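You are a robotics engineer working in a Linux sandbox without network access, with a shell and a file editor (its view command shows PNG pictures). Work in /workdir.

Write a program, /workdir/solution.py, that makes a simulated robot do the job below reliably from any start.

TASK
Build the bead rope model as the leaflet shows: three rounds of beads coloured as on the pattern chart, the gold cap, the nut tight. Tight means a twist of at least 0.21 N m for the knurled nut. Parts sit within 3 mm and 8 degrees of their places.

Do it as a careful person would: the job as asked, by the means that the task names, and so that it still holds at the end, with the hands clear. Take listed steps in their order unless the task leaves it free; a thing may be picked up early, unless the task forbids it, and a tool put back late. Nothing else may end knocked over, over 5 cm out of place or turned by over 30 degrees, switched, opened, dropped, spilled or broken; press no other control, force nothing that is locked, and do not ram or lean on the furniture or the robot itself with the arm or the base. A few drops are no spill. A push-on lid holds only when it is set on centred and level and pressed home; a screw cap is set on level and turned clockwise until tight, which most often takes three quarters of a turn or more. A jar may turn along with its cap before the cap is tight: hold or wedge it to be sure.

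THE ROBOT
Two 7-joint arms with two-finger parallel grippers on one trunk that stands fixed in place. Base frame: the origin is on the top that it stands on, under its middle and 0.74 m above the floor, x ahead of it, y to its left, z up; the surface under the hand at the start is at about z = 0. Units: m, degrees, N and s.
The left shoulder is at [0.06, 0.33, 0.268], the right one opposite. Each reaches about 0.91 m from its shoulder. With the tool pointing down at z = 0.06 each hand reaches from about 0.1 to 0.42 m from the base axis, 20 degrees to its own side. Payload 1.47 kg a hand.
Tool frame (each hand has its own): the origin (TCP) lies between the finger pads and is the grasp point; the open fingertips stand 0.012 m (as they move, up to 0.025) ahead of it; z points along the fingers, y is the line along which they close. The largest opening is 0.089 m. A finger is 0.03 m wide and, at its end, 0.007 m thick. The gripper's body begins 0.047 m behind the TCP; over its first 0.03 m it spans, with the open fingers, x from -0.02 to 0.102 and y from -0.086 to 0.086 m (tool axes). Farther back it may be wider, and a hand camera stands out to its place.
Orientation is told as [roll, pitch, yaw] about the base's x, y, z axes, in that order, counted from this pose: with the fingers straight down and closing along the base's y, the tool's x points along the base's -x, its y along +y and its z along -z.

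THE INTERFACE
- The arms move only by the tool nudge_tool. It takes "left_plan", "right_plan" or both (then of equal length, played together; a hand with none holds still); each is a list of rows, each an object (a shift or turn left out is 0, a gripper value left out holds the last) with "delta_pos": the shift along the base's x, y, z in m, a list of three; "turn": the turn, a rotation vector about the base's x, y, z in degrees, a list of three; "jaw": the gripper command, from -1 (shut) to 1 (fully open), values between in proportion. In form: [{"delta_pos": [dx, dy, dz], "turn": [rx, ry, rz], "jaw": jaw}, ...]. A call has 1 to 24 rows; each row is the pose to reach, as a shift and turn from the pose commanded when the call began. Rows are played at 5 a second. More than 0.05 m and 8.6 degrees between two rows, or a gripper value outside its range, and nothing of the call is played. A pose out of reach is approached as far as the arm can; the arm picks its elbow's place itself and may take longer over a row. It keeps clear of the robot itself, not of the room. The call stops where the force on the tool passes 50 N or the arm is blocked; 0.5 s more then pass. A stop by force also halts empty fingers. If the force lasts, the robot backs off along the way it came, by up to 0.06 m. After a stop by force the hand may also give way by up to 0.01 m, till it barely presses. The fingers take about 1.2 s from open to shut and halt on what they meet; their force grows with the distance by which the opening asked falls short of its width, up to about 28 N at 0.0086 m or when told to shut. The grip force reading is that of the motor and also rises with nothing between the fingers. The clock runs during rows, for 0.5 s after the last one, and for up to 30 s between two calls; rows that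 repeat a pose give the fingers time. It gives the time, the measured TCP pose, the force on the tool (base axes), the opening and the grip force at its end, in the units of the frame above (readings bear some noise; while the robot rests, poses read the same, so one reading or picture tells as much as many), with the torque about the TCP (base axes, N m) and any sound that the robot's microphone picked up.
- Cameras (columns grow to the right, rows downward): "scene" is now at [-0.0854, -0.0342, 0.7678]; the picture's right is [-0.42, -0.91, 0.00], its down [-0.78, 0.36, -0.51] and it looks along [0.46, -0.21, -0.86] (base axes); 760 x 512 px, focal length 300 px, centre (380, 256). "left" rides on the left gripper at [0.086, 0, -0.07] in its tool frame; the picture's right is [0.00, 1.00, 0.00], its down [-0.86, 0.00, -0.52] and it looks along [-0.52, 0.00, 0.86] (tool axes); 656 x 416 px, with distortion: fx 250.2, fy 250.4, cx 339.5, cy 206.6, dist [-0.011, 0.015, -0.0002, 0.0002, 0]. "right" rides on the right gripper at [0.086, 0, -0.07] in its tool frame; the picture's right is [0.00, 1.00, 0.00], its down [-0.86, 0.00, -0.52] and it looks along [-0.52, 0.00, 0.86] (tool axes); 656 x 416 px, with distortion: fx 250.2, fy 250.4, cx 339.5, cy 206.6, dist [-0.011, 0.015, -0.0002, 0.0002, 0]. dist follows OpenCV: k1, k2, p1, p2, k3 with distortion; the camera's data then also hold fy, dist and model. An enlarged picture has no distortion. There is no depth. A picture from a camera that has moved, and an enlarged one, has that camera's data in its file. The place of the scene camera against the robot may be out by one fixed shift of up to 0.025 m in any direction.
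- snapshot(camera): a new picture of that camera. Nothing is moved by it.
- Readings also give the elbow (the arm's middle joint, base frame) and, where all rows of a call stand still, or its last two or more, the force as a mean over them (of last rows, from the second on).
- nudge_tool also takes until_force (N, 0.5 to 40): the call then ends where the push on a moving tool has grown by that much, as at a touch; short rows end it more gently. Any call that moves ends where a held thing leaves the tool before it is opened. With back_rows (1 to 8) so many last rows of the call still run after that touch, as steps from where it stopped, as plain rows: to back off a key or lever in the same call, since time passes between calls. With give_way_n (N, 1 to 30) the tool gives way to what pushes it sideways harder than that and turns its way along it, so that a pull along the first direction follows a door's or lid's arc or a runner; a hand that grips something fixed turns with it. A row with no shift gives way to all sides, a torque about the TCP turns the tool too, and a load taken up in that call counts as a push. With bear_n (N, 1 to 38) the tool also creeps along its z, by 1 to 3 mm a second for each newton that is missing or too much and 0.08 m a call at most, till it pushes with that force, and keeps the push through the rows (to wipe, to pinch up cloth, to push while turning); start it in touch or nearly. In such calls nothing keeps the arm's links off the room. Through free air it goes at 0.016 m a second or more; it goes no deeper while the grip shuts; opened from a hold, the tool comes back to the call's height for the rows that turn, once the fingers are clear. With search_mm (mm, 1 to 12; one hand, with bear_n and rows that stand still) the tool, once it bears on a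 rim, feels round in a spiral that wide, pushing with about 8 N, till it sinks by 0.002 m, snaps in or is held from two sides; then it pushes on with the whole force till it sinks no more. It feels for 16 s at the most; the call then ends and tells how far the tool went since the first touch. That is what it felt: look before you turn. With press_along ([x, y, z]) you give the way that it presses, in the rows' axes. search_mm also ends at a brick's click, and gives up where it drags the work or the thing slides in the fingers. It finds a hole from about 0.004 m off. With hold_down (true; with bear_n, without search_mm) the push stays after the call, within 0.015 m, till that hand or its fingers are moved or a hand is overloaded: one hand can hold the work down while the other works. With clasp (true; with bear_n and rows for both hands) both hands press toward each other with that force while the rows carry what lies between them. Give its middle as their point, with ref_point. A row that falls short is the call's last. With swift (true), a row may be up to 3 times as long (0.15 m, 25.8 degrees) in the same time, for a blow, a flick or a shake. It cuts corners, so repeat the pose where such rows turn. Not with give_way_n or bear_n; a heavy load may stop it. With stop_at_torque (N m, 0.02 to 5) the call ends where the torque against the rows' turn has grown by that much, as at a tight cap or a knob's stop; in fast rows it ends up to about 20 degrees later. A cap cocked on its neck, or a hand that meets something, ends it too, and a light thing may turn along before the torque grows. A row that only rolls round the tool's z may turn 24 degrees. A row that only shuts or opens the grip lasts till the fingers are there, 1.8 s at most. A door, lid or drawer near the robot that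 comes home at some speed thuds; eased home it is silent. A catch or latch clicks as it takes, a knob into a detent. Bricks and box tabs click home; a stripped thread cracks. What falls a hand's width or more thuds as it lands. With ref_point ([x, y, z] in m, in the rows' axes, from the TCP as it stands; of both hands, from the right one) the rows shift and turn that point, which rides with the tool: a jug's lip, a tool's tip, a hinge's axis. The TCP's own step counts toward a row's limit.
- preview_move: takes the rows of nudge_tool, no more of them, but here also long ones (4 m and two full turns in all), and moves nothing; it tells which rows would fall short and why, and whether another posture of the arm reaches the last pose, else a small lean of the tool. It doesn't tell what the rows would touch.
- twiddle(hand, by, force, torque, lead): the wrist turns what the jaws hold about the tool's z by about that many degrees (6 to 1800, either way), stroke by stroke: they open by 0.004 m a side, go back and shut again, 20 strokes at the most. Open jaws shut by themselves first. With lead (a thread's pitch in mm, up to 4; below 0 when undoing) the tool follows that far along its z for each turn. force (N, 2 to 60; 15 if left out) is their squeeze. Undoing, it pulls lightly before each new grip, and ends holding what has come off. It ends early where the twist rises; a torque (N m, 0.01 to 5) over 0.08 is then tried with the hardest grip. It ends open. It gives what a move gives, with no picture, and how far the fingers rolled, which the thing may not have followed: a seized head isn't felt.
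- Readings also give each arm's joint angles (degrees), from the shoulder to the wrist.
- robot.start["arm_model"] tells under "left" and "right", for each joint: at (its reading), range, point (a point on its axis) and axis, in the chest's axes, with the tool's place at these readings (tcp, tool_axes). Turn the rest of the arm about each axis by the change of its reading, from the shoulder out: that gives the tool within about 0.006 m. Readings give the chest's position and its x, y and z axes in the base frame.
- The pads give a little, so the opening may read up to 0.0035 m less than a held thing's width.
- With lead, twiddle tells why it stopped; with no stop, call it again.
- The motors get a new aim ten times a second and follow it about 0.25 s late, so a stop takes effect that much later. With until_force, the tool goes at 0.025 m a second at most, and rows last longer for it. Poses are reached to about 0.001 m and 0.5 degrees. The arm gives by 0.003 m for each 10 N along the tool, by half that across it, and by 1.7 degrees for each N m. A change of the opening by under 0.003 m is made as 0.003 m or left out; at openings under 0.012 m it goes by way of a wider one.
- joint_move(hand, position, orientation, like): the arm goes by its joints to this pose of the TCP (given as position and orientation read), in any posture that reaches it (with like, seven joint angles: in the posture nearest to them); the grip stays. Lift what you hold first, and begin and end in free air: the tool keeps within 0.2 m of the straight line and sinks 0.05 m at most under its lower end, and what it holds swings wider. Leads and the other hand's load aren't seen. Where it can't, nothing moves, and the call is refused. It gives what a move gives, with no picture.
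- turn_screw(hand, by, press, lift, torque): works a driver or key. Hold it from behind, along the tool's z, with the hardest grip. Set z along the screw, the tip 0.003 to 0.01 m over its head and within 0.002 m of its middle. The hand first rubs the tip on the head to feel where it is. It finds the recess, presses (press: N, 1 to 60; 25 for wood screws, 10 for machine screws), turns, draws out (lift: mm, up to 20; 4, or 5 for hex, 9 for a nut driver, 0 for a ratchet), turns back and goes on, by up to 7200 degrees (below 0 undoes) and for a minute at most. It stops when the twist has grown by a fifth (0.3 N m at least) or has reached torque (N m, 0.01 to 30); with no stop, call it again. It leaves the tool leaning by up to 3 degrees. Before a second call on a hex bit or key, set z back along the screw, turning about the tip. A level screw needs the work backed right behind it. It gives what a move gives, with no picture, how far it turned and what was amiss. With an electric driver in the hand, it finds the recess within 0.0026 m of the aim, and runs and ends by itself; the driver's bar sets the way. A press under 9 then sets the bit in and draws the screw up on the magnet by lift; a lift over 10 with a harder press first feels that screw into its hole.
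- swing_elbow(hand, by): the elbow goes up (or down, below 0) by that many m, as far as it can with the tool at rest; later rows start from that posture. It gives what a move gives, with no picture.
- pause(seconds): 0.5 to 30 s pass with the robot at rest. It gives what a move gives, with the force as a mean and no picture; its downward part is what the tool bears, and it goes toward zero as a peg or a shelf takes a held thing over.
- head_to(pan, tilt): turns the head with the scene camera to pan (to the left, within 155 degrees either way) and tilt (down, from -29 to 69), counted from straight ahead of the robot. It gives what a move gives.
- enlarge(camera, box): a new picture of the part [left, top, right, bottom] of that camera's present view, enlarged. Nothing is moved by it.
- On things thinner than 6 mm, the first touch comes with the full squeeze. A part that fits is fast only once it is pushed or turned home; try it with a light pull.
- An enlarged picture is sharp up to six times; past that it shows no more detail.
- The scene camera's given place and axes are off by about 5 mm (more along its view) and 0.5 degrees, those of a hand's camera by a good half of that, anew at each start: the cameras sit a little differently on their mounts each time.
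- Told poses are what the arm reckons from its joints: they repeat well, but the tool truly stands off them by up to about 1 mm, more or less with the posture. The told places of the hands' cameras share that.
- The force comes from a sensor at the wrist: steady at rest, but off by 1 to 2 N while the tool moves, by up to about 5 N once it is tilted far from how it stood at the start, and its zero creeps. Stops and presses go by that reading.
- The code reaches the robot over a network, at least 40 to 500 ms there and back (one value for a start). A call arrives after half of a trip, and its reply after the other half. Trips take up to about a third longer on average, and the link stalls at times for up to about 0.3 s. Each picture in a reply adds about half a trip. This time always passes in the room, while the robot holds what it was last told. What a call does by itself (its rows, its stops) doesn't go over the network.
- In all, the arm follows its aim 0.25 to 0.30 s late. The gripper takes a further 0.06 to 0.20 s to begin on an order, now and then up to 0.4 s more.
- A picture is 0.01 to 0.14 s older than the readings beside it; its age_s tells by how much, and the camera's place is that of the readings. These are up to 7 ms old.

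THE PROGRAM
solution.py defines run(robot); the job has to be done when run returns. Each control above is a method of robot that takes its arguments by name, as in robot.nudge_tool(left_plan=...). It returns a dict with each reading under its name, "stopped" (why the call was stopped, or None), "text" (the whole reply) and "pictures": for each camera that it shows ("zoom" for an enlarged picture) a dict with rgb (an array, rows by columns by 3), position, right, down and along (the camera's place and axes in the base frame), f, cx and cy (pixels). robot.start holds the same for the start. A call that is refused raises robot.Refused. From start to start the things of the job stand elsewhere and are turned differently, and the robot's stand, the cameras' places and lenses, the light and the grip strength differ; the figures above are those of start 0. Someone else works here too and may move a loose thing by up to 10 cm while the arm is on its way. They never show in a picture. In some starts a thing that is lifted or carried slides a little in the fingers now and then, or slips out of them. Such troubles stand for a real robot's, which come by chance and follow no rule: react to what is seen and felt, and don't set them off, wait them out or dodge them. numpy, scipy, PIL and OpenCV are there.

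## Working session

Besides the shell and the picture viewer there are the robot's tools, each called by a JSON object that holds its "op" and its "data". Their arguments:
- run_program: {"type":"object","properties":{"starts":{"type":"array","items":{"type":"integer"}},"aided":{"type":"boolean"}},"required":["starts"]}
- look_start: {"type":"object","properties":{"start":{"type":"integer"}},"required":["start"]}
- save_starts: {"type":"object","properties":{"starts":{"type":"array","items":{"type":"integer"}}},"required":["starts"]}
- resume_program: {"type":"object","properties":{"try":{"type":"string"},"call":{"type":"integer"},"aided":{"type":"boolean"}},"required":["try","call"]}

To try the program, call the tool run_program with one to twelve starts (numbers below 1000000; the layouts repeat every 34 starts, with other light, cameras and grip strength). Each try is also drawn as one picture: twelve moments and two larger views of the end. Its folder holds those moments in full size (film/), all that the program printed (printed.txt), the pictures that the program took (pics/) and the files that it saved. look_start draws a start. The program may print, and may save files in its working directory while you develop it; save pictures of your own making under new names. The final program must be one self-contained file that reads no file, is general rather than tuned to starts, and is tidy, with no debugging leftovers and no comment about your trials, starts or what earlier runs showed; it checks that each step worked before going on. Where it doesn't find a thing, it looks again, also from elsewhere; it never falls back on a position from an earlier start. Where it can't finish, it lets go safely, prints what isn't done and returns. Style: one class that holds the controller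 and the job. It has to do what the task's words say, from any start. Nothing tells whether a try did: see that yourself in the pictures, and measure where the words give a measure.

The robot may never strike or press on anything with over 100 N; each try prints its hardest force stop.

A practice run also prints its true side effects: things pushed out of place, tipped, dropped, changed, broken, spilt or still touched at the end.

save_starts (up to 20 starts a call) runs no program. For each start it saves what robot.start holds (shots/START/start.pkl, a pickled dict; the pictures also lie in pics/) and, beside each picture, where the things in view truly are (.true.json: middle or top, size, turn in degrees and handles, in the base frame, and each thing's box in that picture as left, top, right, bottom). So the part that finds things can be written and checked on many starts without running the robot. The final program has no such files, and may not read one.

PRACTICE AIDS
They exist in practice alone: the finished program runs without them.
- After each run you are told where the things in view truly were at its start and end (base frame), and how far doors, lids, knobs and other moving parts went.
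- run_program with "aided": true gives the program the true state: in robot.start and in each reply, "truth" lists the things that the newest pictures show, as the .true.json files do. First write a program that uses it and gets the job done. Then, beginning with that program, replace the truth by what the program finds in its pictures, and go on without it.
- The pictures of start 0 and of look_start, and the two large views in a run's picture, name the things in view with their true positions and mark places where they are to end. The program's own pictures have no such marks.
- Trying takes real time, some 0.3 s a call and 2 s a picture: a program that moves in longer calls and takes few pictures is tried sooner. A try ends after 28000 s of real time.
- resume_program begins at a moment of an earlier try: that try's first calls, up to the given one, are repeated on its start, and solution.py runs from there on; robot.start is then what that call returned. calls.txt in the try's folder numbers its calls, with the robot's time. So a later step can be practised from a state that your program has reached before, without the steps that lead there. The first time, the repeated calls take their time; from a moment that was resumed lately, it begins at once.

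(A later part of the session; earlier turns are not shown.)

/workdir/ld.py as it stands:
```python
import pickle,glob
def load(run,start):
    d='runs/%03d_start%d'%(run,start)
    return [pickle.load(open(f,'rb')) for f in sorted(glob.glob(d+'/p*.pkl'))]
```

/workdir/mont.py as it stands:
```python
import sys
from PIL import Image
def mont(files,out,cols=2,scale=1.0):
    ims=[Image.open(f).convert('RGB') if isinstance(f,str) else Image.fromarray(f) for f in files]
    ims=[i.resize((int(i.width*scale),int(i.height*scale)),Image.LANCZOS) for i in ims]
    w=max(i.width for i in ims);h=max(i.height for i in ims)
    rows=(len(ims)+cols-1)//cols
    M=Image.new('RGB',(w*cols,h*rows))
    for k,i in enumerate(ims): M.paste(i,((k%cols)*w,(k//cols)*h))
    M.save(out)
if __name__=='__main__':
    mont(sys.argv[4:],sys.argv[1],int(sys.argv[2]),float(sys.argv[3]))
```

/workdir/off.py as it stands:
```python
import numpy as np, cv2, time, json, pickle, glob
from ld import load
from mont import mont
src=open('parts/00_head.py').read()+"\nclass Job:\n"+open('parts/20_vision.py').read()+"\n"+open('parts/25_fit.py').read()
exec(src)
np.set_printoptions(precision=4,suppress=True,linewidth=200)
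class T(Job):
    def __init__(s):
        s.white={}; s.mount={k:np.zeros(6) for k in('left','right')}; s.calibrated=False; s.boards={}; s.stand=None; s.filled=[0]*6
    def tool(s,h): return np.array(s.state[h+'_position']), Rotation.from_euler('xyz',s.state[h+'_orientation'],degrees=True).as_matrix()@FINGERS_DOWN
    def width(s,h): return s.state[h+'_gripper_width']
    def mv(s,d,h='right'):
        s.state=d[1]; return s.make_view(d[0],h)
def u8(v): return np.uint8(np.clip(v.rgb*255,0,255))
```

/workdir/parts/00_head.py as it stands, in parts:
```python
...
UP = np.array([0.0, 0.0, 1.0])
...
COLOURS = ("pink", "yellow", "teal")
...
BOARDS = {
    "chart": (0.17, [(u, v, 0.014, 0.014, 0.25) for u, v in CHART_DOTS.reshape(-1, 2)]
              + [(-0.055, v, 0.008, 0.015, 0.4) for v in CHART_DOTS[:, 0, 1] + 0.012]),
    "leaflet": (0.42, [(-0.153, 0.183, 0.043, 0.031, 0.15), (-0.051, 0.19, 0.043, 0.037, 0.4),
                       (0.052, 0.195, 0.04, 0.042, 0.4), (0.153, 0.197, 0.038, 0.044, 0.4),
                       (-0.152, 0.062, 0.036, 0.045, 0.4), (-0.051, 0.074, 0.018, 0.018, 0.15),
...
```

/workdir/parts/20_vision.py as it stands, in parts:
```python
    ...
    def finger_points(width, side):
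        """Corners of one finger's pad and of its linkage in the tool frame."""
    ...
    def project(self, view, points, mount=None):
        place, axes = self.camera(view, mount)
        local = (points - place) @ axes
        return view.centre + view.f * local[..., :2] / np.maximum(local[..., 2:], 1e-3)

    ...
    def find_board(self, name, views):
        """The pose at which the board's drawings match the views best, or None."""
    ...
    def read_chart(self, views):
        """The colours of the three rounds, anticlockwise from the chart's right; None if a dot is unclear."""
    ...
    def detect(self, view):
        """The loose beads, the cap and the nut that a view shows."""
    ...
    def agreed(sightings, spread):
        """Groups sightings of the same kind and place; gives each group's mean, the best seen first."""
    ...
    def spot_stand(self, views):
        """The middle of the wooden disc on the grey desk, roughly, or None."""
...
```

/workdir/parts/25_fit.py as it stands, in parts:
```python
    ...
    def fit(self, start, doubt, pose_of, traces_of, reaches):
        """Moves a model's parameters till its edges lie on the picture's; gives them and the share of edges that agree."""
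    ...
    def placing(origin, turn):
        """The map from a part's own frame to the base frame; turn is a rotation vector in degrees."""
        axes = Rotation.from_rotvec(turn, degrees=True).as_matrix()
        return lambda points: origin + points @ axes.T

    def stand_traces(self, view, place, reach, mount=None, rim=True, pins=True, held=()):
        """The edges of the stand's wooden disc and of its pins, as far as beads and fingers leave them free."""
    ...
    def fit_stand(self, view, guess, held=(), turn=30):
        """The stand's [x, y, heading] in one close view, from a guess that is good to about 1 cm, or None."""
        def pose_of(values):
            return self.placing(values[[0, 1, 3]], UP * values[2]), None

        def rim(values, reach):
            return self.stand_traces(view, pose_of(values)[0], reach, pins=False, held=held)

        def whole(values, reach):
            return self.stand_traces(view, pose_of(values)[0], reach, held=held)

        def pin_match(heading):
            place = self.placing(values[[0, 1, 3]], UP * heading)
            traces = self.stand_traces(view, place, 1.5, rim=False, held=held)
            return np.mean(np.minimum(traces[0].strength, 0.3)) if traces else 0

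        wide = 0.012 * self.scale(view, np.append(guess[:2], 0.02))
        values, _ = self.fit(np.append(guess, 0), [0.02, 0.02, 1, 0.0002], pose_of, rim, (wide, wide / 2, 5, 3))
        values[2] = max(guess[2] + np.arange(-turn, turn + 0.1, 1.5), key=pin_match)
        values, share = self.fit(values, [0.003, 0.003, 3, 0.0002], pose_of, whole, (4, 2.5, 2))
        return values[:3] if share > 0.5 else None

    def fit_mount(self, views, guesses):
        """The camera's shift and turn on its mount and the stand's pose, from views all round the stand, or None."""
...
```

View /workdir/v/a.png

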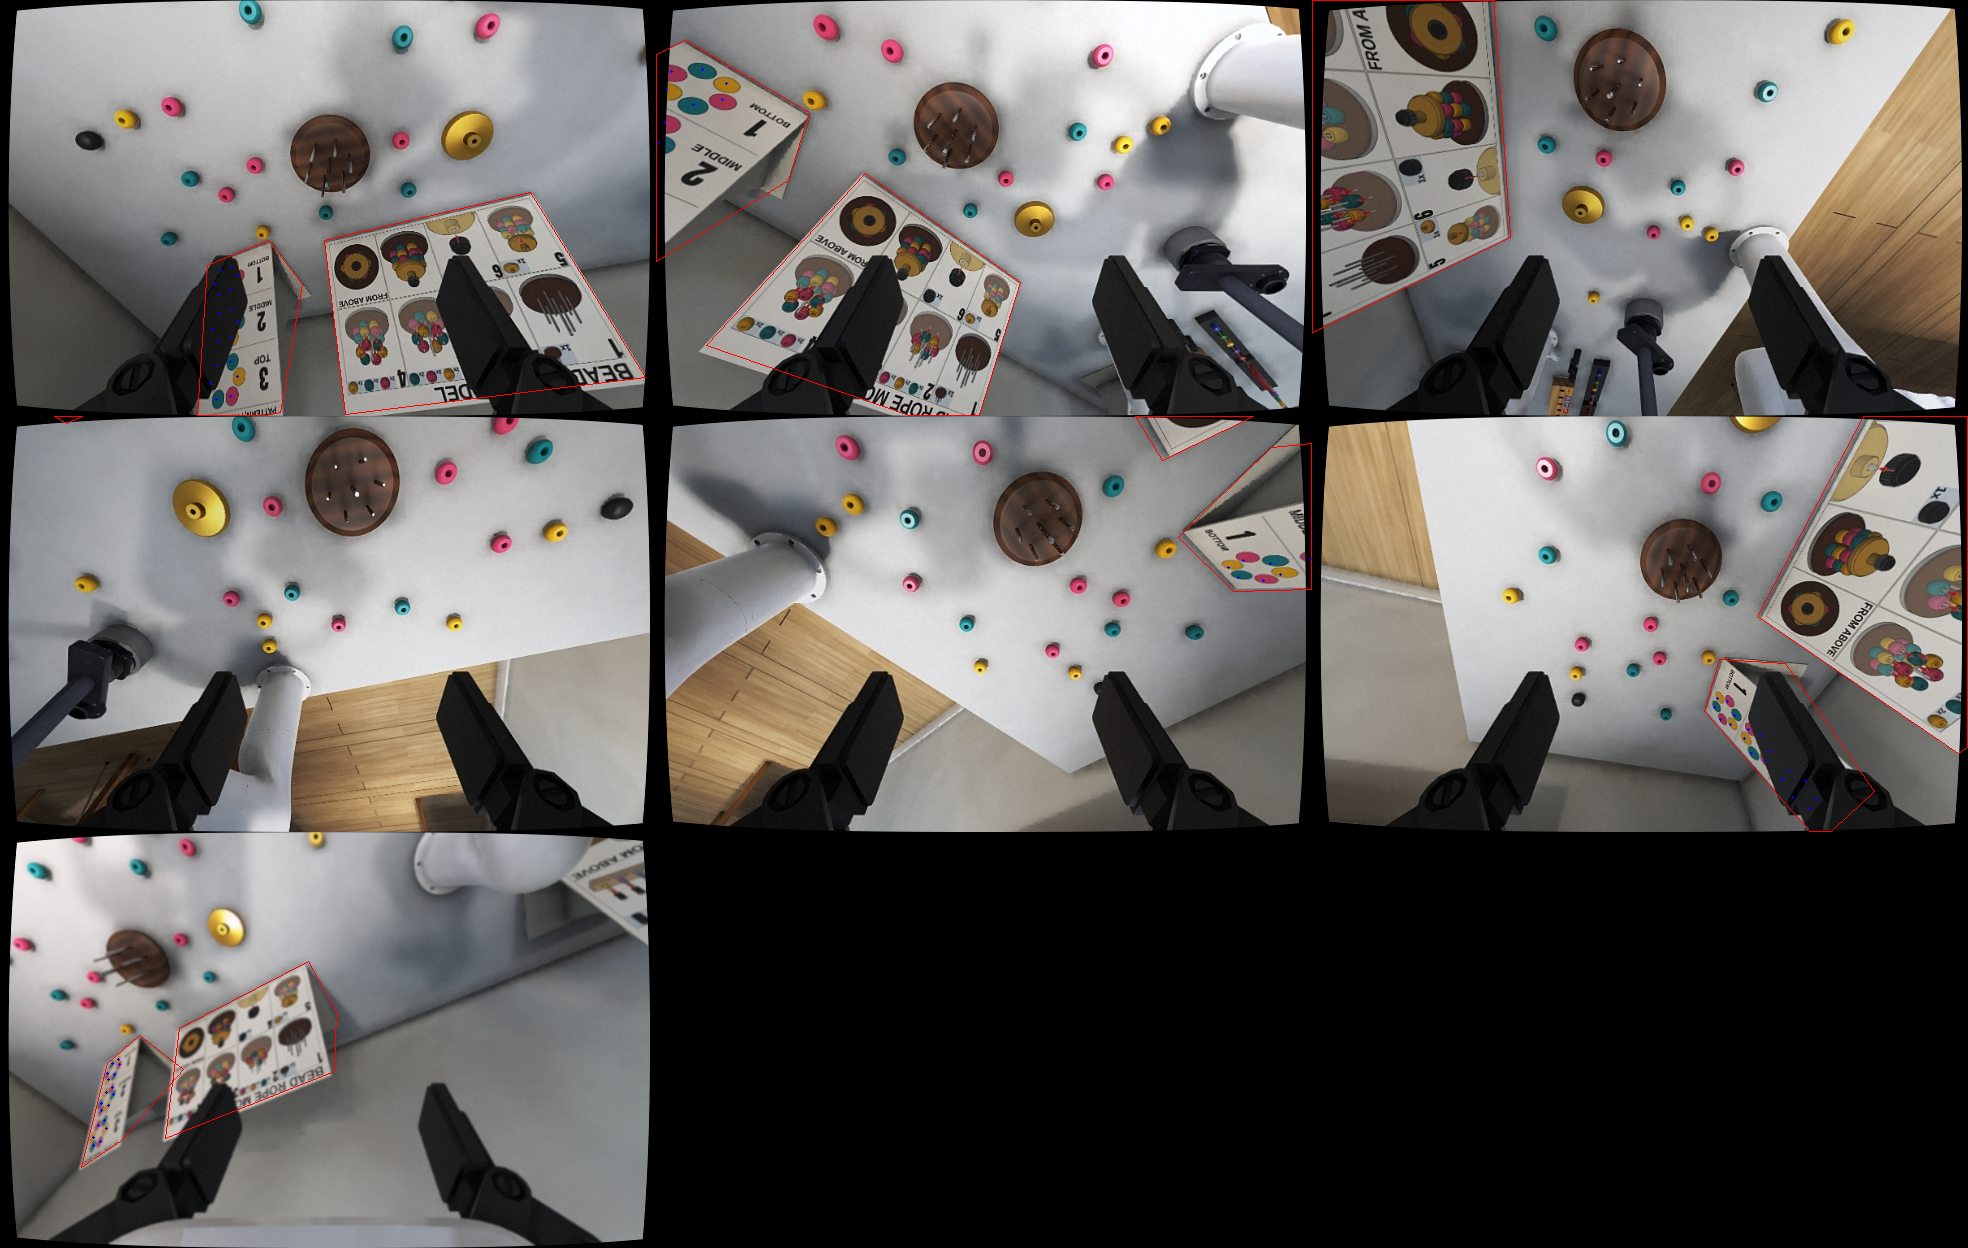

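```bash
cd /workdir && cat > t1.py <<'E'
from off import *
out={}
for s in [0,3,4,8,10,13,14,15,17,19]:
    D=load(7,s); j=T(); t=time.time()
    V=[j.mv(d) for d in D[:6]]+[j.mv(D[6],'left')]
    for n in BOARDS: j.boards[n]=j.find_board(n,V)
    t1=time.time()-t
    S=j.spot_stand(V); j.stand=np.r_[S,0]
    ch=j.read_chart(V)
    tr={}
    for d in D:
        for x in d[2] or []: tr.setdefault(x['name'],x)
    print(s,j.boards,ch and [''.join(c[0] for c in r) for r in ch],S,round(t1,1))
    print('   ',[(k,v.get('centre'),v.get('yaw',v.get('turn'))) for k,v in tr.items() if 'bead' not in k or 'stand' in k or 'leaflet' in k])
    th=j.agreed([b for v in V for b in j.detect(v)],0.02)
    print('   ',{k:[x.votes for x in th if x.kind==k] for k in COLOURS+('cap','nut')})
    print('   odd',[(x.kind,x.votes,x.place[:2].round(2)) for x in th if x.votes<3])
    out[s]=(j.boards,S,[(x.kind,x.votes,x.place) for x in th])
pickle.dump(out,open('survey.pkl','wb'))
E
python3 t1.py; python3 -c "
from ld import load
D=load(7,0); print(D[0][2][:3]); print({k:v for k,v in D[0][0].items() if k!='rgb'})"
```

```text
0 {'chart': array([  0.7952,  -0.3247, -35.0156]), 'leaflet': array([  0.5106,  -0.0231, -43.673 ])} None [ 0.486 -0.25 ] 2.5
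    [('pin stand', [0.485, -0.253, 0.068], 133.0)]
    {'pink': [7, 6, 6, 5, 5, 5], 'yellow': [4, 4, 4, 4, 4, 2, 1], 'teal': [7, 6, 5, 5, 5, 4], 'cap': [5], 'nut': [3, 1]}
   odd [('yellow', 2, array([0.12, 0.08])), ('nut', 1, array([ 0.13, -0.28])), ('yellow', 1, array([ 0.04, -0.4 ]))]
3 {'chart': array([  0.6987,  -0.2798, -51.8602]), 'leaflet': array([  0.4571,  -0.0234, -43.0895])} ['pytpyt', 'tpytpy', 'ytpytp'] [ 0.39  -0.194] 2.2
    [('pin stand', [0.391, -0.193, 0.068], -130.0)]
    {'pink': [5, 5, 5, 5, 4, 3], 'yellow': [7, 7, 7, 6, 4, 3], 'teal': [7, 5, 4, 4, 3, 3], 'cap': [4], 'nut': [5, 2]}
   odd [('nut', 2, array([ 0.06, -0.27]))]
4 {'chart': array([  0.713 ,  -0.2789, -44.1147]), 'leaflet': array([  0.4099,  -0.0038, -41.221 ])} None [ 0.474 -0.298] 2.1
    [('pin stand', [0.476, -0.298, 0.068], -140.0)]
    {'pink': [7, 7, 5, 5, 3, 2], 'yellow': [7, 6, 6, 5, 3, 3], 'teal': [6, 5, 5, 4, 4, 3], 'cap': [4], 'nut': [4, 1]}
   odd [('pink', 2, array([0.07, 0.06])), ('nut', 1, array([ 0.03, -0.21]))]
8 {'chart': array([  0.7402,  -0.2482, -49.7215]), 'leaflet': array([  0.5053,  -0.0374, -45.9123])} ['pytpyt', 'tpytpy', 'ytpytp'] [ 0.522 -0.186] 2.0
    [('pin stand', [0.522, -0.187, 0.068], -128.0)]
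    {'pink': [7, 7, 7, 5, 5, 4], 'yellow': [5, 4, 3, 3, 3, 2], 'teal': [7, 6, 5, 5, 5, 4], 'cap': [5], 'nut': [6]}
   odd [('yellow', 2, array([ 0.6, -0.6]))]
10 {'chart': array([  0.684 ,  -0.3229, -47.8025]), 'leaflet': array([  0.4519,  -0.0364, -40.4962])} ['pytpyt', 'tpytpy', 'ytpytp'] [ 0.386 -0.226] 2.2
    [('pin stand', [0.388, -0.226, 0.068], -44.0)]
    {'pink': [7, 6, 5, 5, 4, 3], 'yellow': [7, 6, 5, 4, 4, 3], 'teal': [6, 5, 5, 4, 4, 4], 'cap': [5], 'nut': [6]}
   odd []
13 {'chart': array([  0.7127,  -0.2476, -43.9804]), 'leaflet': array([  0.4419,   0.0524, -48.3468])} None [ 0.358 -0.162] 2.0
    [('pin stand', [0.358, -0.162, 0.068], 35.0)]
    {'pink': [7, 6, 6, 5, 4, 3], 'yellow': [7, 5, 5, 4, 4, 3, 1], 'teal': [7, 7, 5, 4, 4, 3], 'cap': [6], 'nut': [6]}
   odd [('yellow', 1, array([-0.16, -0.7 ]))]
14 {'chart': array([  0.7622,  -0.3845, -38.96  ]), 'leaflet': array([  0.4982,   0.0068, -48.2022])} None [ 0.478 -0.202] 2.0
    [('pin stand', [0.479, -0.205, 0.068], -35.0)]
    {'pink': [7, 7, 7, 6, 5, 3], 'yellow': [7, 6, 6, 5, 4, 3, 1], 'teal': [6, 5, 5, 4, 4, 4], 'cap': [5, 1], 'nut': [7]}
   odd [('cap', 1, array([ 0.  , -0.45])), ('yellow', 1, array([-0.03, -0.68]))]
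15 {'chart': array([  0.7785,  -0.2487, -45.3744]), 'leaflet': array([  0.4853,   0.0165, -43.0025])} None [ 0.482 -0.146] 2.1
    [('pin stand', [0.485, -0.145, 0.068], -44.0)]
    {'pink': [7, 5, 5, 5, 4, 4], 'yellow': [7, 6, 6, 5, 3, 3], 'teal': [7, 6, 5, 4, 4, 3], 'cap': [5], 'nut': [7]}
   odd []
17 {'chart': array([  0.766 ,  -0.3909, -50.4213]), 'leaflet': array([  0.4632,   0.0252, -50.2503])} None [ 0.518 -0.19 ] 2.1
    [('pin stand', [0.517, -0.187, 0.068], 55.0)]
    {'pink': [7, 7, 6, 6, 4, 4], 'yellow': [7, 6, 5, 4, 4, 3, 1], 'teal': [5, 5, 5, 4, 3, 3], 'cap': [5], 'nut': [5, 1]}
   odd [('nut', 1, array([ 0.46, -0.19])), ('yellow', 1, array([ 0.02, -0.4 ]))]
19 {'chart': array([  0.625 ,  -0.2976, -37.6487]), 'leaflet': array([  0.42  ,   0.0808, -47.4282])} ['pytpyt', 'tpytpy', 'ytpytp'] [ 0.402 -0.062] 2.0
    [('pin stand', [0.404, -0.062, 0.068], -50.0)]
    {'pink': [7, 7, 5, 4, 3, 3], 'yellow': [7, 7, 5, 5, 4, 4, 1, 1], 'teal': [7, 7, 6, 6, 4, 4], 'cap': [4, 1], 'nut': [5, 1, 1]}
   odd [('nut', 1, array([ 0.48, -0.22])), ('nut', 1, array([ 0.06, -0.27])), ('cap', 1, array([ 0.25, -0.63])), ('yellow', 1, array([ 0.01, -0.44])), ('yellow', 1, array([ 0.14, -0.68]))]
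[{'name': 'pin stand', 'centre': [0.485, -0.253, 0.068], 'size': [0.136, 0.136, 0.135], 'yaw': 133.0, 'tilt': 0, 'foot_top_z': [0.0, 0.135]}, {'name': 'pink model bead', 'centre': [0.567, -0.359, 0.011], 'size': [0.029, 0.029, 0.022], 'yaw': 110.0, 'tilt': 0, 'foot_top_z': [0.0, 0.022]}, {'name': 'yellow model bead', 'centre': [0.594, -0.566, 0.011], 'size': [0.029, 0.029, 0.022], 'yaw': -127.0, 'tilt': 0, 'foot_top_z': [0.0, 0.022]}]
{'position': array([ 0.3448, -0.3111,  0.43  ]), 'right': array([-0.4963,  0.8682, -0.0017]), 'down': array([0.7417, 0.4251, 0.5189]), 'along': array([ 0.4511,  0.2562, -0.8549]), 'f': 250.2, 'cx': 339.5, 'cy': 206.6, 'fy': 250.4, 'dist': array([-0.011 ,  0.015 , -0.0002,  0.0002,  0.    ]), 'model': 'radial', 'age_s': 0.05}
```

```bash
cd /workdir && cat > t2.py <<'E'
from off import *
import sys
SV=pickle.load(open('survey.pkl','rb'))
ims=[]
def draw(j,v,g,mount=None):
    im=u8(v).copy(); place=j.placing(np.r_[g[:2],0],UP*g[2])
    for t in j.stand_traces(v,place,2,mount):
        for p,q,w in zip(j.project(v,place(t.points),mount),t.targets,t.weights):
            cv2.circle(im,tuple(np.round(p).astype(int)),1,(0,255,0) if w>0 and np.linalg.norm(p-q)<1.5 else (255,0,0),-1)
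    return im
for s in [0,3,4,8,10,13,14,15,17,19]:
    D=load(7,s); j=T(); t=time.time()
    j.mv(D[0])
    tr=[x for x in D[-1][2] if x['name']=='pin stand'][0]
    V=[j.mv(d) for d in D[10:14]]
    G=[j.fit_stand(v,np.r_[tr['centre'][:2],0]+[0.003,-0.002,0]) for v in V]
    print(s,tr['centre'],tr['yaw']%60,[None if g is None else (g[:2].round(4).tolist(),round(g[2]%60,1)) for g in G])
    ok=[(v,g) for v,g in zip(V,G) if g is not None]
    if len(ok)<2: continue
    r=j.fit_mount(V,[g for v,g in ok])
    if r is None: print('nomount'); continue
    m,st=r; print('    mount mm',(m[:3]*1e3).round(2),np.degrees(m[3:]).round(2),st[:2].round(4),round(st[2]%60,1),round(time.time()-t,1))
    j.mount['right']=m
    G=[j.fit_stand(v,st+[0.003,-0.002,0]) for v in V]
    print('    ',[None if g is None else ((g[:2]-st[:2])*1e3).round(2).tolist()+[round((g[2]-st[2]+30)%60-30,1)] for g in G])
    if s in map(int,sys.argv[1:]): ims+=[draw(j,v,st) for v in V]
if ims: mont(ims,'v/a.png',4 if len(ims)>4 else 2,1 if len(ims)<=4 else 0.75)
E
rm -f v/a.png; python3 t2.py 0 13 19
```

```text
0 [0.485, -0.253, 0.068] 13.0 [([0.485, -0.2502], np.float64(12.8)), ([0.4868, -0.2513], np.float64(12.9)), ([0.4855, -0.2535], np.float64(12.8)), ([0.4839, -0.2519], np.float64(12.8))]
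    mount mm [-1.03  1.63 -0.75] [-0.02  0.02 -0.1 ] [ 0.4852 -0.2518] 12.9 0.5
     [[0.04, 0.08, np.float64(0.0)], [-0.05, 0.1, np.float64(0.1)], [-0.14, -0.08, np.float64(0.1)], [0.22, 0.09, np.float64(-0.0)]]
3 [0.391, -0.193, 0.068] 50.0 [([0.3919, -0.1937], np.float64(49.8)), ([0.3919, -0.195], np.float64(49.8)), ([0.3906, -0.1954], np.float64(49.9)), ([0.3905, -0.1942], np.float64(49.7))]
    mount mm [-0.7   3.29  0.49] [ 0.7  -0.03 -0.17] [ 0.3912 -0.1945] 49.9 0.5
     [[0.09, 0.06, np.float64(0.0)], [-0.23, 0.08, np.float64(0.0)], [-0.01, -0.13, np.float64(0.1)], [0.1, -0.08, np.float64(0.0)]]
4 [0.476, -0.298, 0.068] 40.0 [([0.4752, -0.3003], np.float64(40.3)), ([0.4739, -0.2973], np.float64(39.9)), ([0.4769, -0.2955], np.float64(40.1)), ([0.4784, -0.2987], np.float64(40.0))]
    mount mm [ 1.71 -0.17  1.49] [0.35 0.14 0.03] [ 0.4761 -0.298 ] 40.0 0.5
     [[-0.17, -0.02, np.float64(0.2)], [-0.03, -0.21, np.float64(-0.0)], [0.0, 0.13, np.float64(0.0)], [0.01, 0.06, np.float64(0.1)]]
8 [0.522, -0.187, 0.068] 52.0 [([0.5234, -0.1851], np.float64(51.2)), ([0.5229, -0.1879], np.float64(51.3)), ([0.5202, -0.1876], np.float64(51.3)), ([0.5208, -0.1846], np.float64(51.3))]
    mount mm [-1.13  2.3  -3.58] [ 0.19 -0.23 -0.02] [ 0.5216 -0.1864] 51.2 0.5
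     [[-0.02, -0.01, np.float64(0.1)], [0.05, 0.11, np.float64(0.1)], [-0.06, -0.09, np.float64(0.1)], [0.19, 0.17, np.float64(-0.2)]]
10 [0.388, -0.226, 0.068] 16.0 [None, None, None, None]
13 [0.358, -0.162, 0.068] 35.0 [([0.3605, -0.1611], np.float64(35.4)), ([0.3568, -0.164], np.float64(35.2)), ([0.3533, -0.1604], np.float64(35.4)), ([0.357, -0.1569], np.float64(35.3))]
    mount mm [-2.04  0.79 -2.71] [ 0.55 -0.02 -0.06] [ 0.3568 -0.1606] 35.3 0.5
     [[0.09, -0.2, np.float64(0.1)], [0.05, 0.04, np.float64(-0.0)], [0.12, -0.04, np.float64(0.1)], [0.05, 0.19, np.float64(0.1)]]
14 [0.479, -0.205, 0.068] 25.0 [([0.4788, -0.2063], np.float64(25.2)), ([0.4757, -0.2044], np.float64(25.2)), ([0.4782, -0.2008], np.float64(25.3)), ([0.4813, -0.2037], np.float64(25.3))]
    mount mm [ 1.48  2.82 -7.38] [0.18 0.12 0.02] [ 0.4786 -0.2038] 25.3 0.5
     [[-0.09, 0.06, np.float64(0.0)], [-0.14, -0.21, np.float64(0.0)], [-0.33, 0.25, np.float64(0.2)], [0.06, -0.01, np.float64(0.1)]]
15 [0.485, -0.145, 0.068] 16.0 [([0.4868, -0.1484], np.float64(16.3)), ([0.4805, -0.148], np.float64(16.1)), None, ([0.4868, -0.1426], np.float64(16.2))]
    mount mm [ 0.97  2.62 -7.37] [ 0.67 -0.09  0.03] [ 0.4838 -0.1451] 16.1 0.5
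     [[0.14, -0.04, np.float64(0.1)], [-0.09, -0.09, np.float64(0.0)], [-0.1, 0.11, np.float64(0.3)], [-0.04, -0.15, np.float64(0.1)]]
17 [0.517, -0.187, 0.068] 55.0 [([0.518, -0.1874], np.float64(54.5)), ([0.5174, -0.1882], np.float64(54.2)), ([0.5166, -0.1878], np.float64(54.6)), ([0.517, -0.1869], np.float64(54.2))]
    mount mm [-1.1   1.27  1.68] [0.54 0.11 0.19] [ 0.5173 -0.1876] 54.3 0.5
     [[0.08, -0.02, np.float64(-0.1)], [-0.11, 0.01, np.float64(0.1)], [0.02, -0.09, np.float64(0.0)], [0.06, 0.04, np.float64(0.0)]]
19 [0.404, -0.062, 0.068] 10.0 [([0.4007, -0.0606], np.float64(10.4)), ([0.4021, -0.0599], np.float64(10.5)), ([0.4031, -0.0616], np.float64(10.5)), ([0.4015, -0.0622], np.float64(10.2))]
    mount mm [ 0.98  4.28 -2.5 ] [ 0.29 -0.15 -0.04] [ 0.4019 -0.0611] 10.4 0.5
     [[-0.0, 0.03, np.float64(-0.0)], [-0.1, -0.03, np.float64(0.1)], [0.0, -0.09, np.float64(0.1)], [0.14, 0.15, np.float64(-0.2)]]
```

View /workdir/v/a.png

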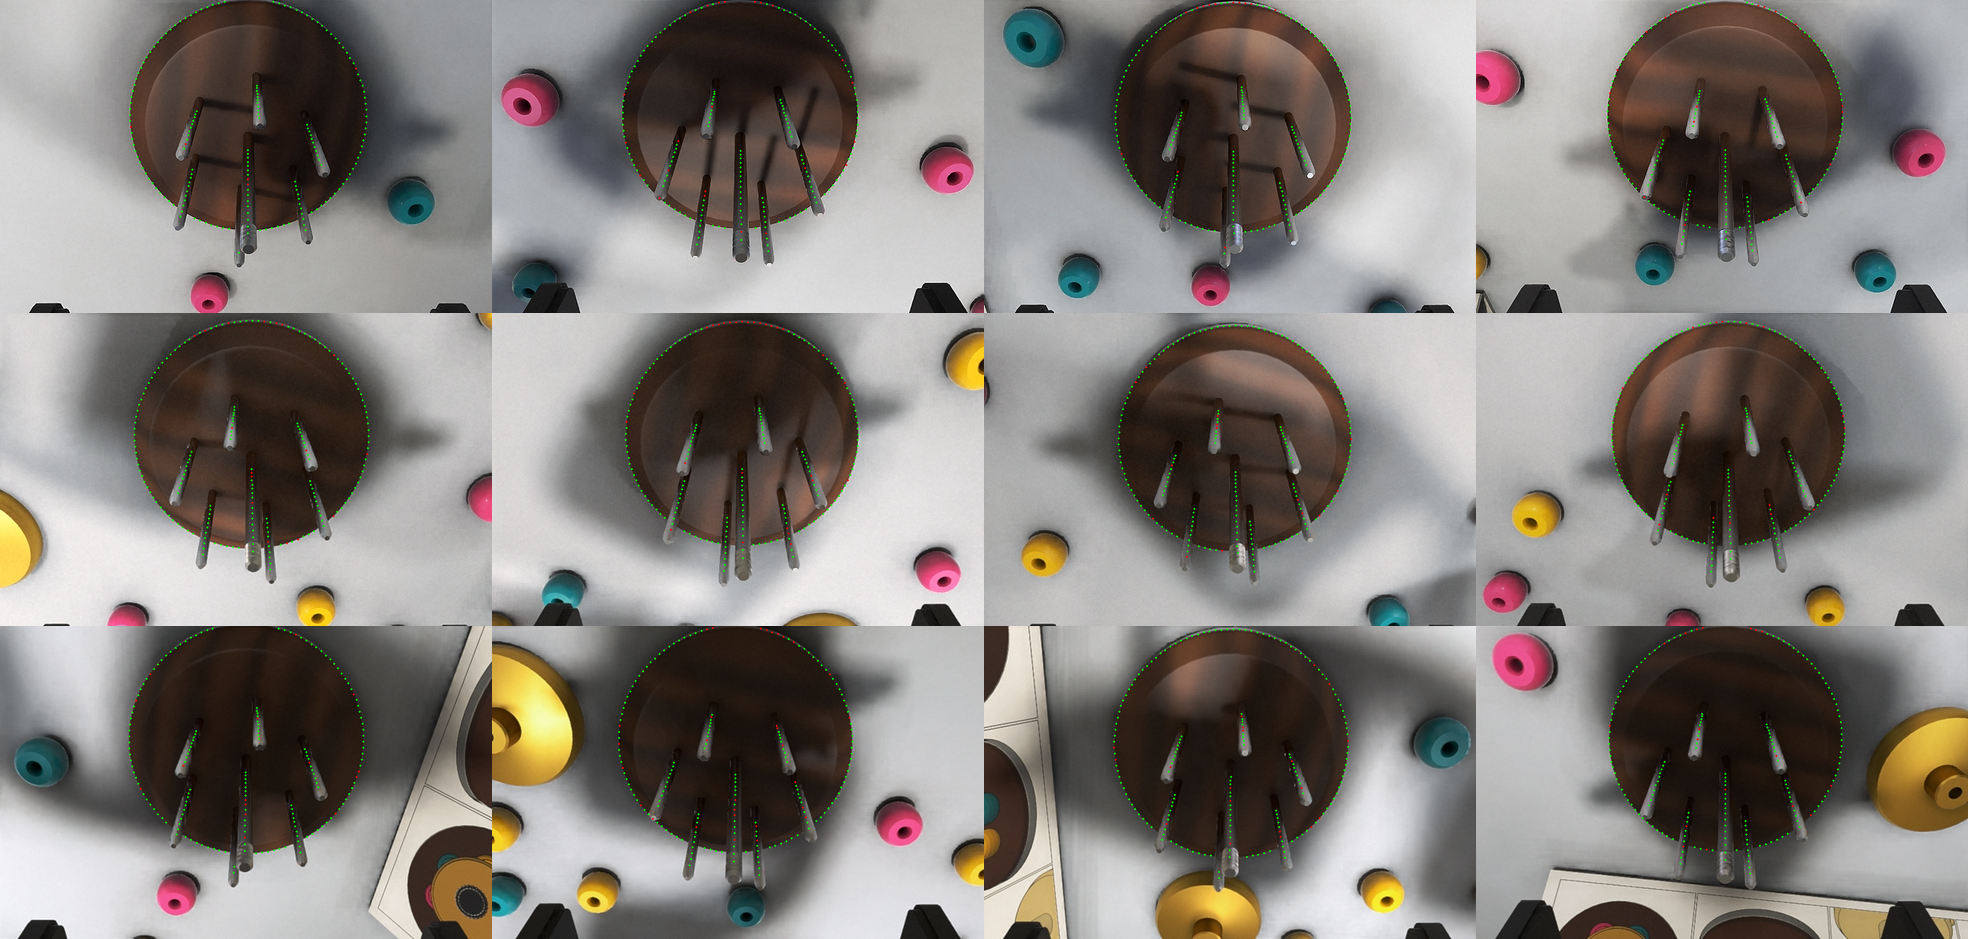

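```bash
cd /workdir && cat > t3.py <<'E'
from off import *
D=load(7,10); j=T(); j.mv(D[0])
V=[j.mv(d) for d in D[10:14]]
for d in D[8:]: print([x['centre'] for x in d[2] if x['name']=='pin stand'])
mont([u8(v) for v in V],'v/a.png',2,1)
E
rm -f v/a.png; python3 t3.py
```

```text
[[0.388, -0.226, 0.068]]
[[0.388, -0.226, 0.068]]
[[0.388, -0.226, 0.068]]
[[0.388, -0.226, 0.068]]
[[0.388, -0.226, 0.068]]
[[0.388, -0.226, 0.068]]
```

View /workdir/v/a.png

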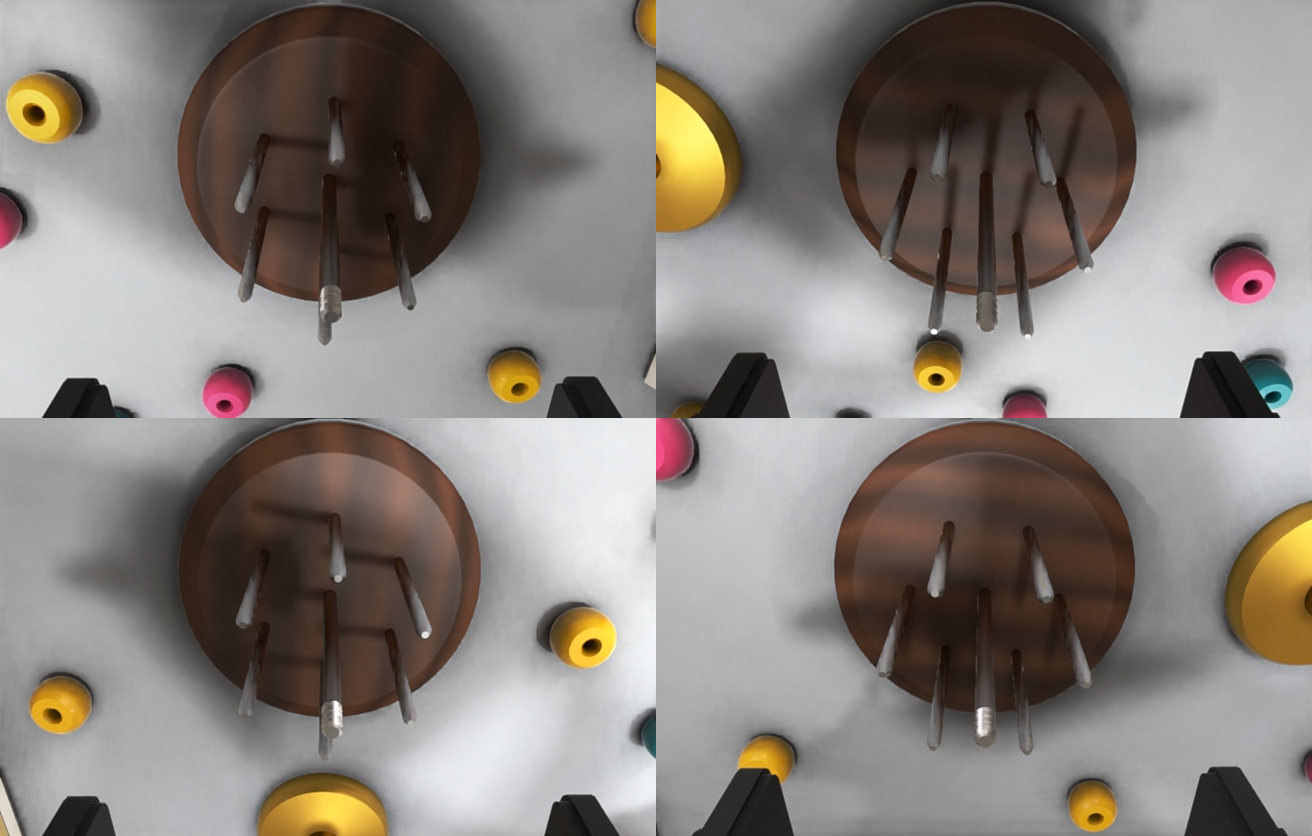

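```bash
cd /workdir && python3 - <<'E'
s=open('parts/25_fit.py').read()
s=s.replace("""        values, _ = self.fit(np.append(guess, 0), [0.02, 0.02, 1, 0.0002], pose_of""","""        lift = 0.0002 if self.calibrated else 0.005
        values, _ = self.fit(np.append(guess, 0), [0.02, 0.02, 1, lift], pose_of""")
s=s.replace("[0.003, 0.003, 3, 0.0002]","[0.003, 0.003, 3, lift]")
open('parts/25_fit.py','w').write(s)
E
sed -i "s/j.mount\['right'\]=m/j.mount['right']=m; j.calibrated=True/" t2.py; python3 t2.py | sed 's/np.float64//g'
```

```text
0 [0.485, -0.253, 0.068] 13.0 [([0.4851, -0.2503], (12.8)), ([0.4866, -0.2515], (12.9)), ([0.4852, -0.2533], (12.8)), ([0.4839, -0.2519], (12.7))]
    mount mm [-1.05  1.64 -0.73] [-0.02  0.02 -0.11] [ 0.4852 -0.2518] 12.9 0.5
     [[0.04, 0.07, (0.0)], [-0.04, 0.1, (0.1)], [-0.17, -0.06, (0.1)], [0.22, 0.1, (-0.0)]]
3 [0.391, -0.193, 0.068] 50.0 [([0.3919, -0.1937], (49.8)), ([0.3919, -0.1949], (49.9)), ([0.3906, -0.1955], (49.8)), ([0.3904, -0.1942], (49.7))]
    mount mm [-0.66  3.16  0.47] [ 0.67 -0.04 -0.16] [ 0.3912 -0.1945] 49.9 0.5
     [[0.09, 0.07, (0.0)], [-0.22, 0.09, (0.1)], [0.0, -0.13, (0.1)], [0.11, -0.08, (0.0)]]
4 [0.476, -0.298, 0.068] 40.0 [([0.4751, -0.3003], (40.3)), ([0.474, -0.2972], (39.9)), ([0.4771, -0.2957], (40.0)), ([0.4783, -0.2988], (40.0))]
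    mount mm [ 1.7  -0.25  1.49] [0.33 0.14 0.03] [ 0.4761 -0.298 ] 40.1 0.5
     [[-0.18, -0.03, (0.1)], [-0.02, -0.2, (-0.0)], [0.07, 0.09, (-0.0)], [-0.01, 0.06, (0.1)]]
8 [0.522, -0.187, 0.068] 52.0 [([0.5235, -0.1852], (51.3)), ([0.5229, -0.188], (51.4)), ([0.52, -0.1878], (51.3)), ([0.5206, -0.1844], (50.9))]
    mount mm [-1.15  2.3  -3.57] [ 0.19 -0.23 -0.01] [ 0.5216 -0.1864] 51.2 0.5
     [[-0.02, -0.01, (0.1)], [0.06, 0.11, (0.1)], [-0.09, -0.09, (0.0)], [0.19, 0.17, (-0.2)]]
10 [0.388, -0.226, 0.068] 16.0 [([0.3872, -0.2261], (16.4)), ([0.3873, -0.2264], (16.5)), ([0.387, -0.2265], (16.4)), ([0.3867, -0.2261], (16.4))]
    mount mm [-0.51  6.1  -9.45] [0.06 0.03 0.18] [ 0.387  -0.2263] 16.3 0.5
     [[0.04, -0.07, (0.0)], [-0.01, -0.07, (-0.0)], [0.08, -0.03, (-0.0)], [-0.0, 0.1, (-0.2)]]
13 [0.358, -0.162, 0.068] 35.0 [([0.3606, -0.1612], (35.5)), ([0.3567, -0.1642], (35.2)), ([0.3532, -0.1604], (35.4)), ([0.3571, -0.1568], (35.3))]
    mount mm [-2.04  0.82 -2.71] [ 0.56 -0.02 -0.05] [ 0.3568 -0.1606] 35.3 0.5
     [[0.08, -0.19, (0.1)], [0.05, 0.03, (-0.1)], [0.11, -0.04, (0.1)], [0.05, 0.18, (0.1)]]
14 [0.479, -0.205, 0.068] 25.0 [([0.4789, -0.2067], (25.3)), ([0.4757, -0.2043], (25.3)), ([0.4779, -0.2006], (25.4)), ([0.4815, -0.2035], (25.2))]
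    mount mm [ 1.5   2.83 -7.38] [0.18 0.11 0.02] [ 0.4786 -0.2038] 25.3 0.5
     [[-0.07, 0.06, (-0.0)], [-0.16, -0.23, (0.0)], [-0.35, 0.26, (0.1)], [0.05, -0.01, (0.0)]]
15 [0.485, -0.145, 0.068] 16.0 [([0.487, -0.1485], (16.4)), ([0.4804, -0.1482], (16.1)), ([0.4806, -0.1417], (16.1)), ([0.487, -0.1424], (16.0))]
    mount mm [ 0.94  2.61 -7.35] [ 0.66 -0.09  0.02] [ 0.4838 -0.1451] 16.1 0.5
     [[0.13, -0.04, (-0.0)], [-0.11, -0.11, (0.0)], [-0.13, 0.1, (0.2)], [-0.05, -0.14, (0.1)]]
17 [0.517, -0.187, 0.068] 55.0 [([0.5179, -0.1874], (54.5)), ([0.5174, -0.1881], (54.4)), ([0.5167, -0.1878], (54.7)), ([0.517, -0.187], (54.2))]
    mount mm [-1.11  1.28  1.68] [0.54 0.11 0.19] [ 0.5173 -0.1876] 54.3 0.5
     [[0.08, -0.01, (-0.1)], [-0.11, 0.02, (0.1)], [0.02, -0.09, (0.0)], [0.05, 0.04, (-0.0)]]
19 [0.404, -0.062, 0.068] 10.0 [([0.4008, -0.0605], (10.4)), ([0.4023, -0.06], (10.4)), ([0.4029, -0.0616], (10.5)), ([0.4015, -0.0621], (10.1))]
    mount mm [ 0.98  4.32 -2.5 ] [ 0.29 -0.15 -0.04] [ 0.4019 -0.0611] 10.4 0.5
     [[0.0, 0.03, (-0.0)], [-0.09, -0.02, (0.0)], [-0.01, -0.09, (0.0)], [0.14, 0.16, (-0.2)]]
```

```bash
cd /workdir && cat > t3.py <<'E'
from off import *
ims=[]
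for s,m in [(10,[-0.51,6.1,-9.45,0.06,0.03,0.18]),(15,[0.94,2.61,-7.35,0.66,-0.09,0.02]),(4,[ 1.7,-0.25,1.49,0.33,0.14,0.03])]:
    D=load(7,s); j=T(); v=j.mv(D[3]); m=np.r_[np.array(m[:3])/1e3,np.radians(m[3:])]
    im=cv2.resize(np.uint8(np.clip(v.rgb**0.5*255,0,255)),None,fx=3,fy=3,interpolation=cv2.INTER_CUBIC)
    for mm,c in ((np.zeros(6),(255,0,0)),(m,(0,255,0))):
        for side in (-1,1):
            P=v.tool[0]+j.finger_points(j.width('right'),side)[0]@v.tool[1].T
            h=cv2.convexHull(np.int32((j.project(v,P,mm)+0.5)*3-0.5))
            cv2.polylines(im,[h],True,c,1)
    ims.append(im[660:1248,250:1800])
mont(ims,'v/a.png',1,1)
E
rm -f v/a.png; python3 t3.py
```

```text
(no output)
```

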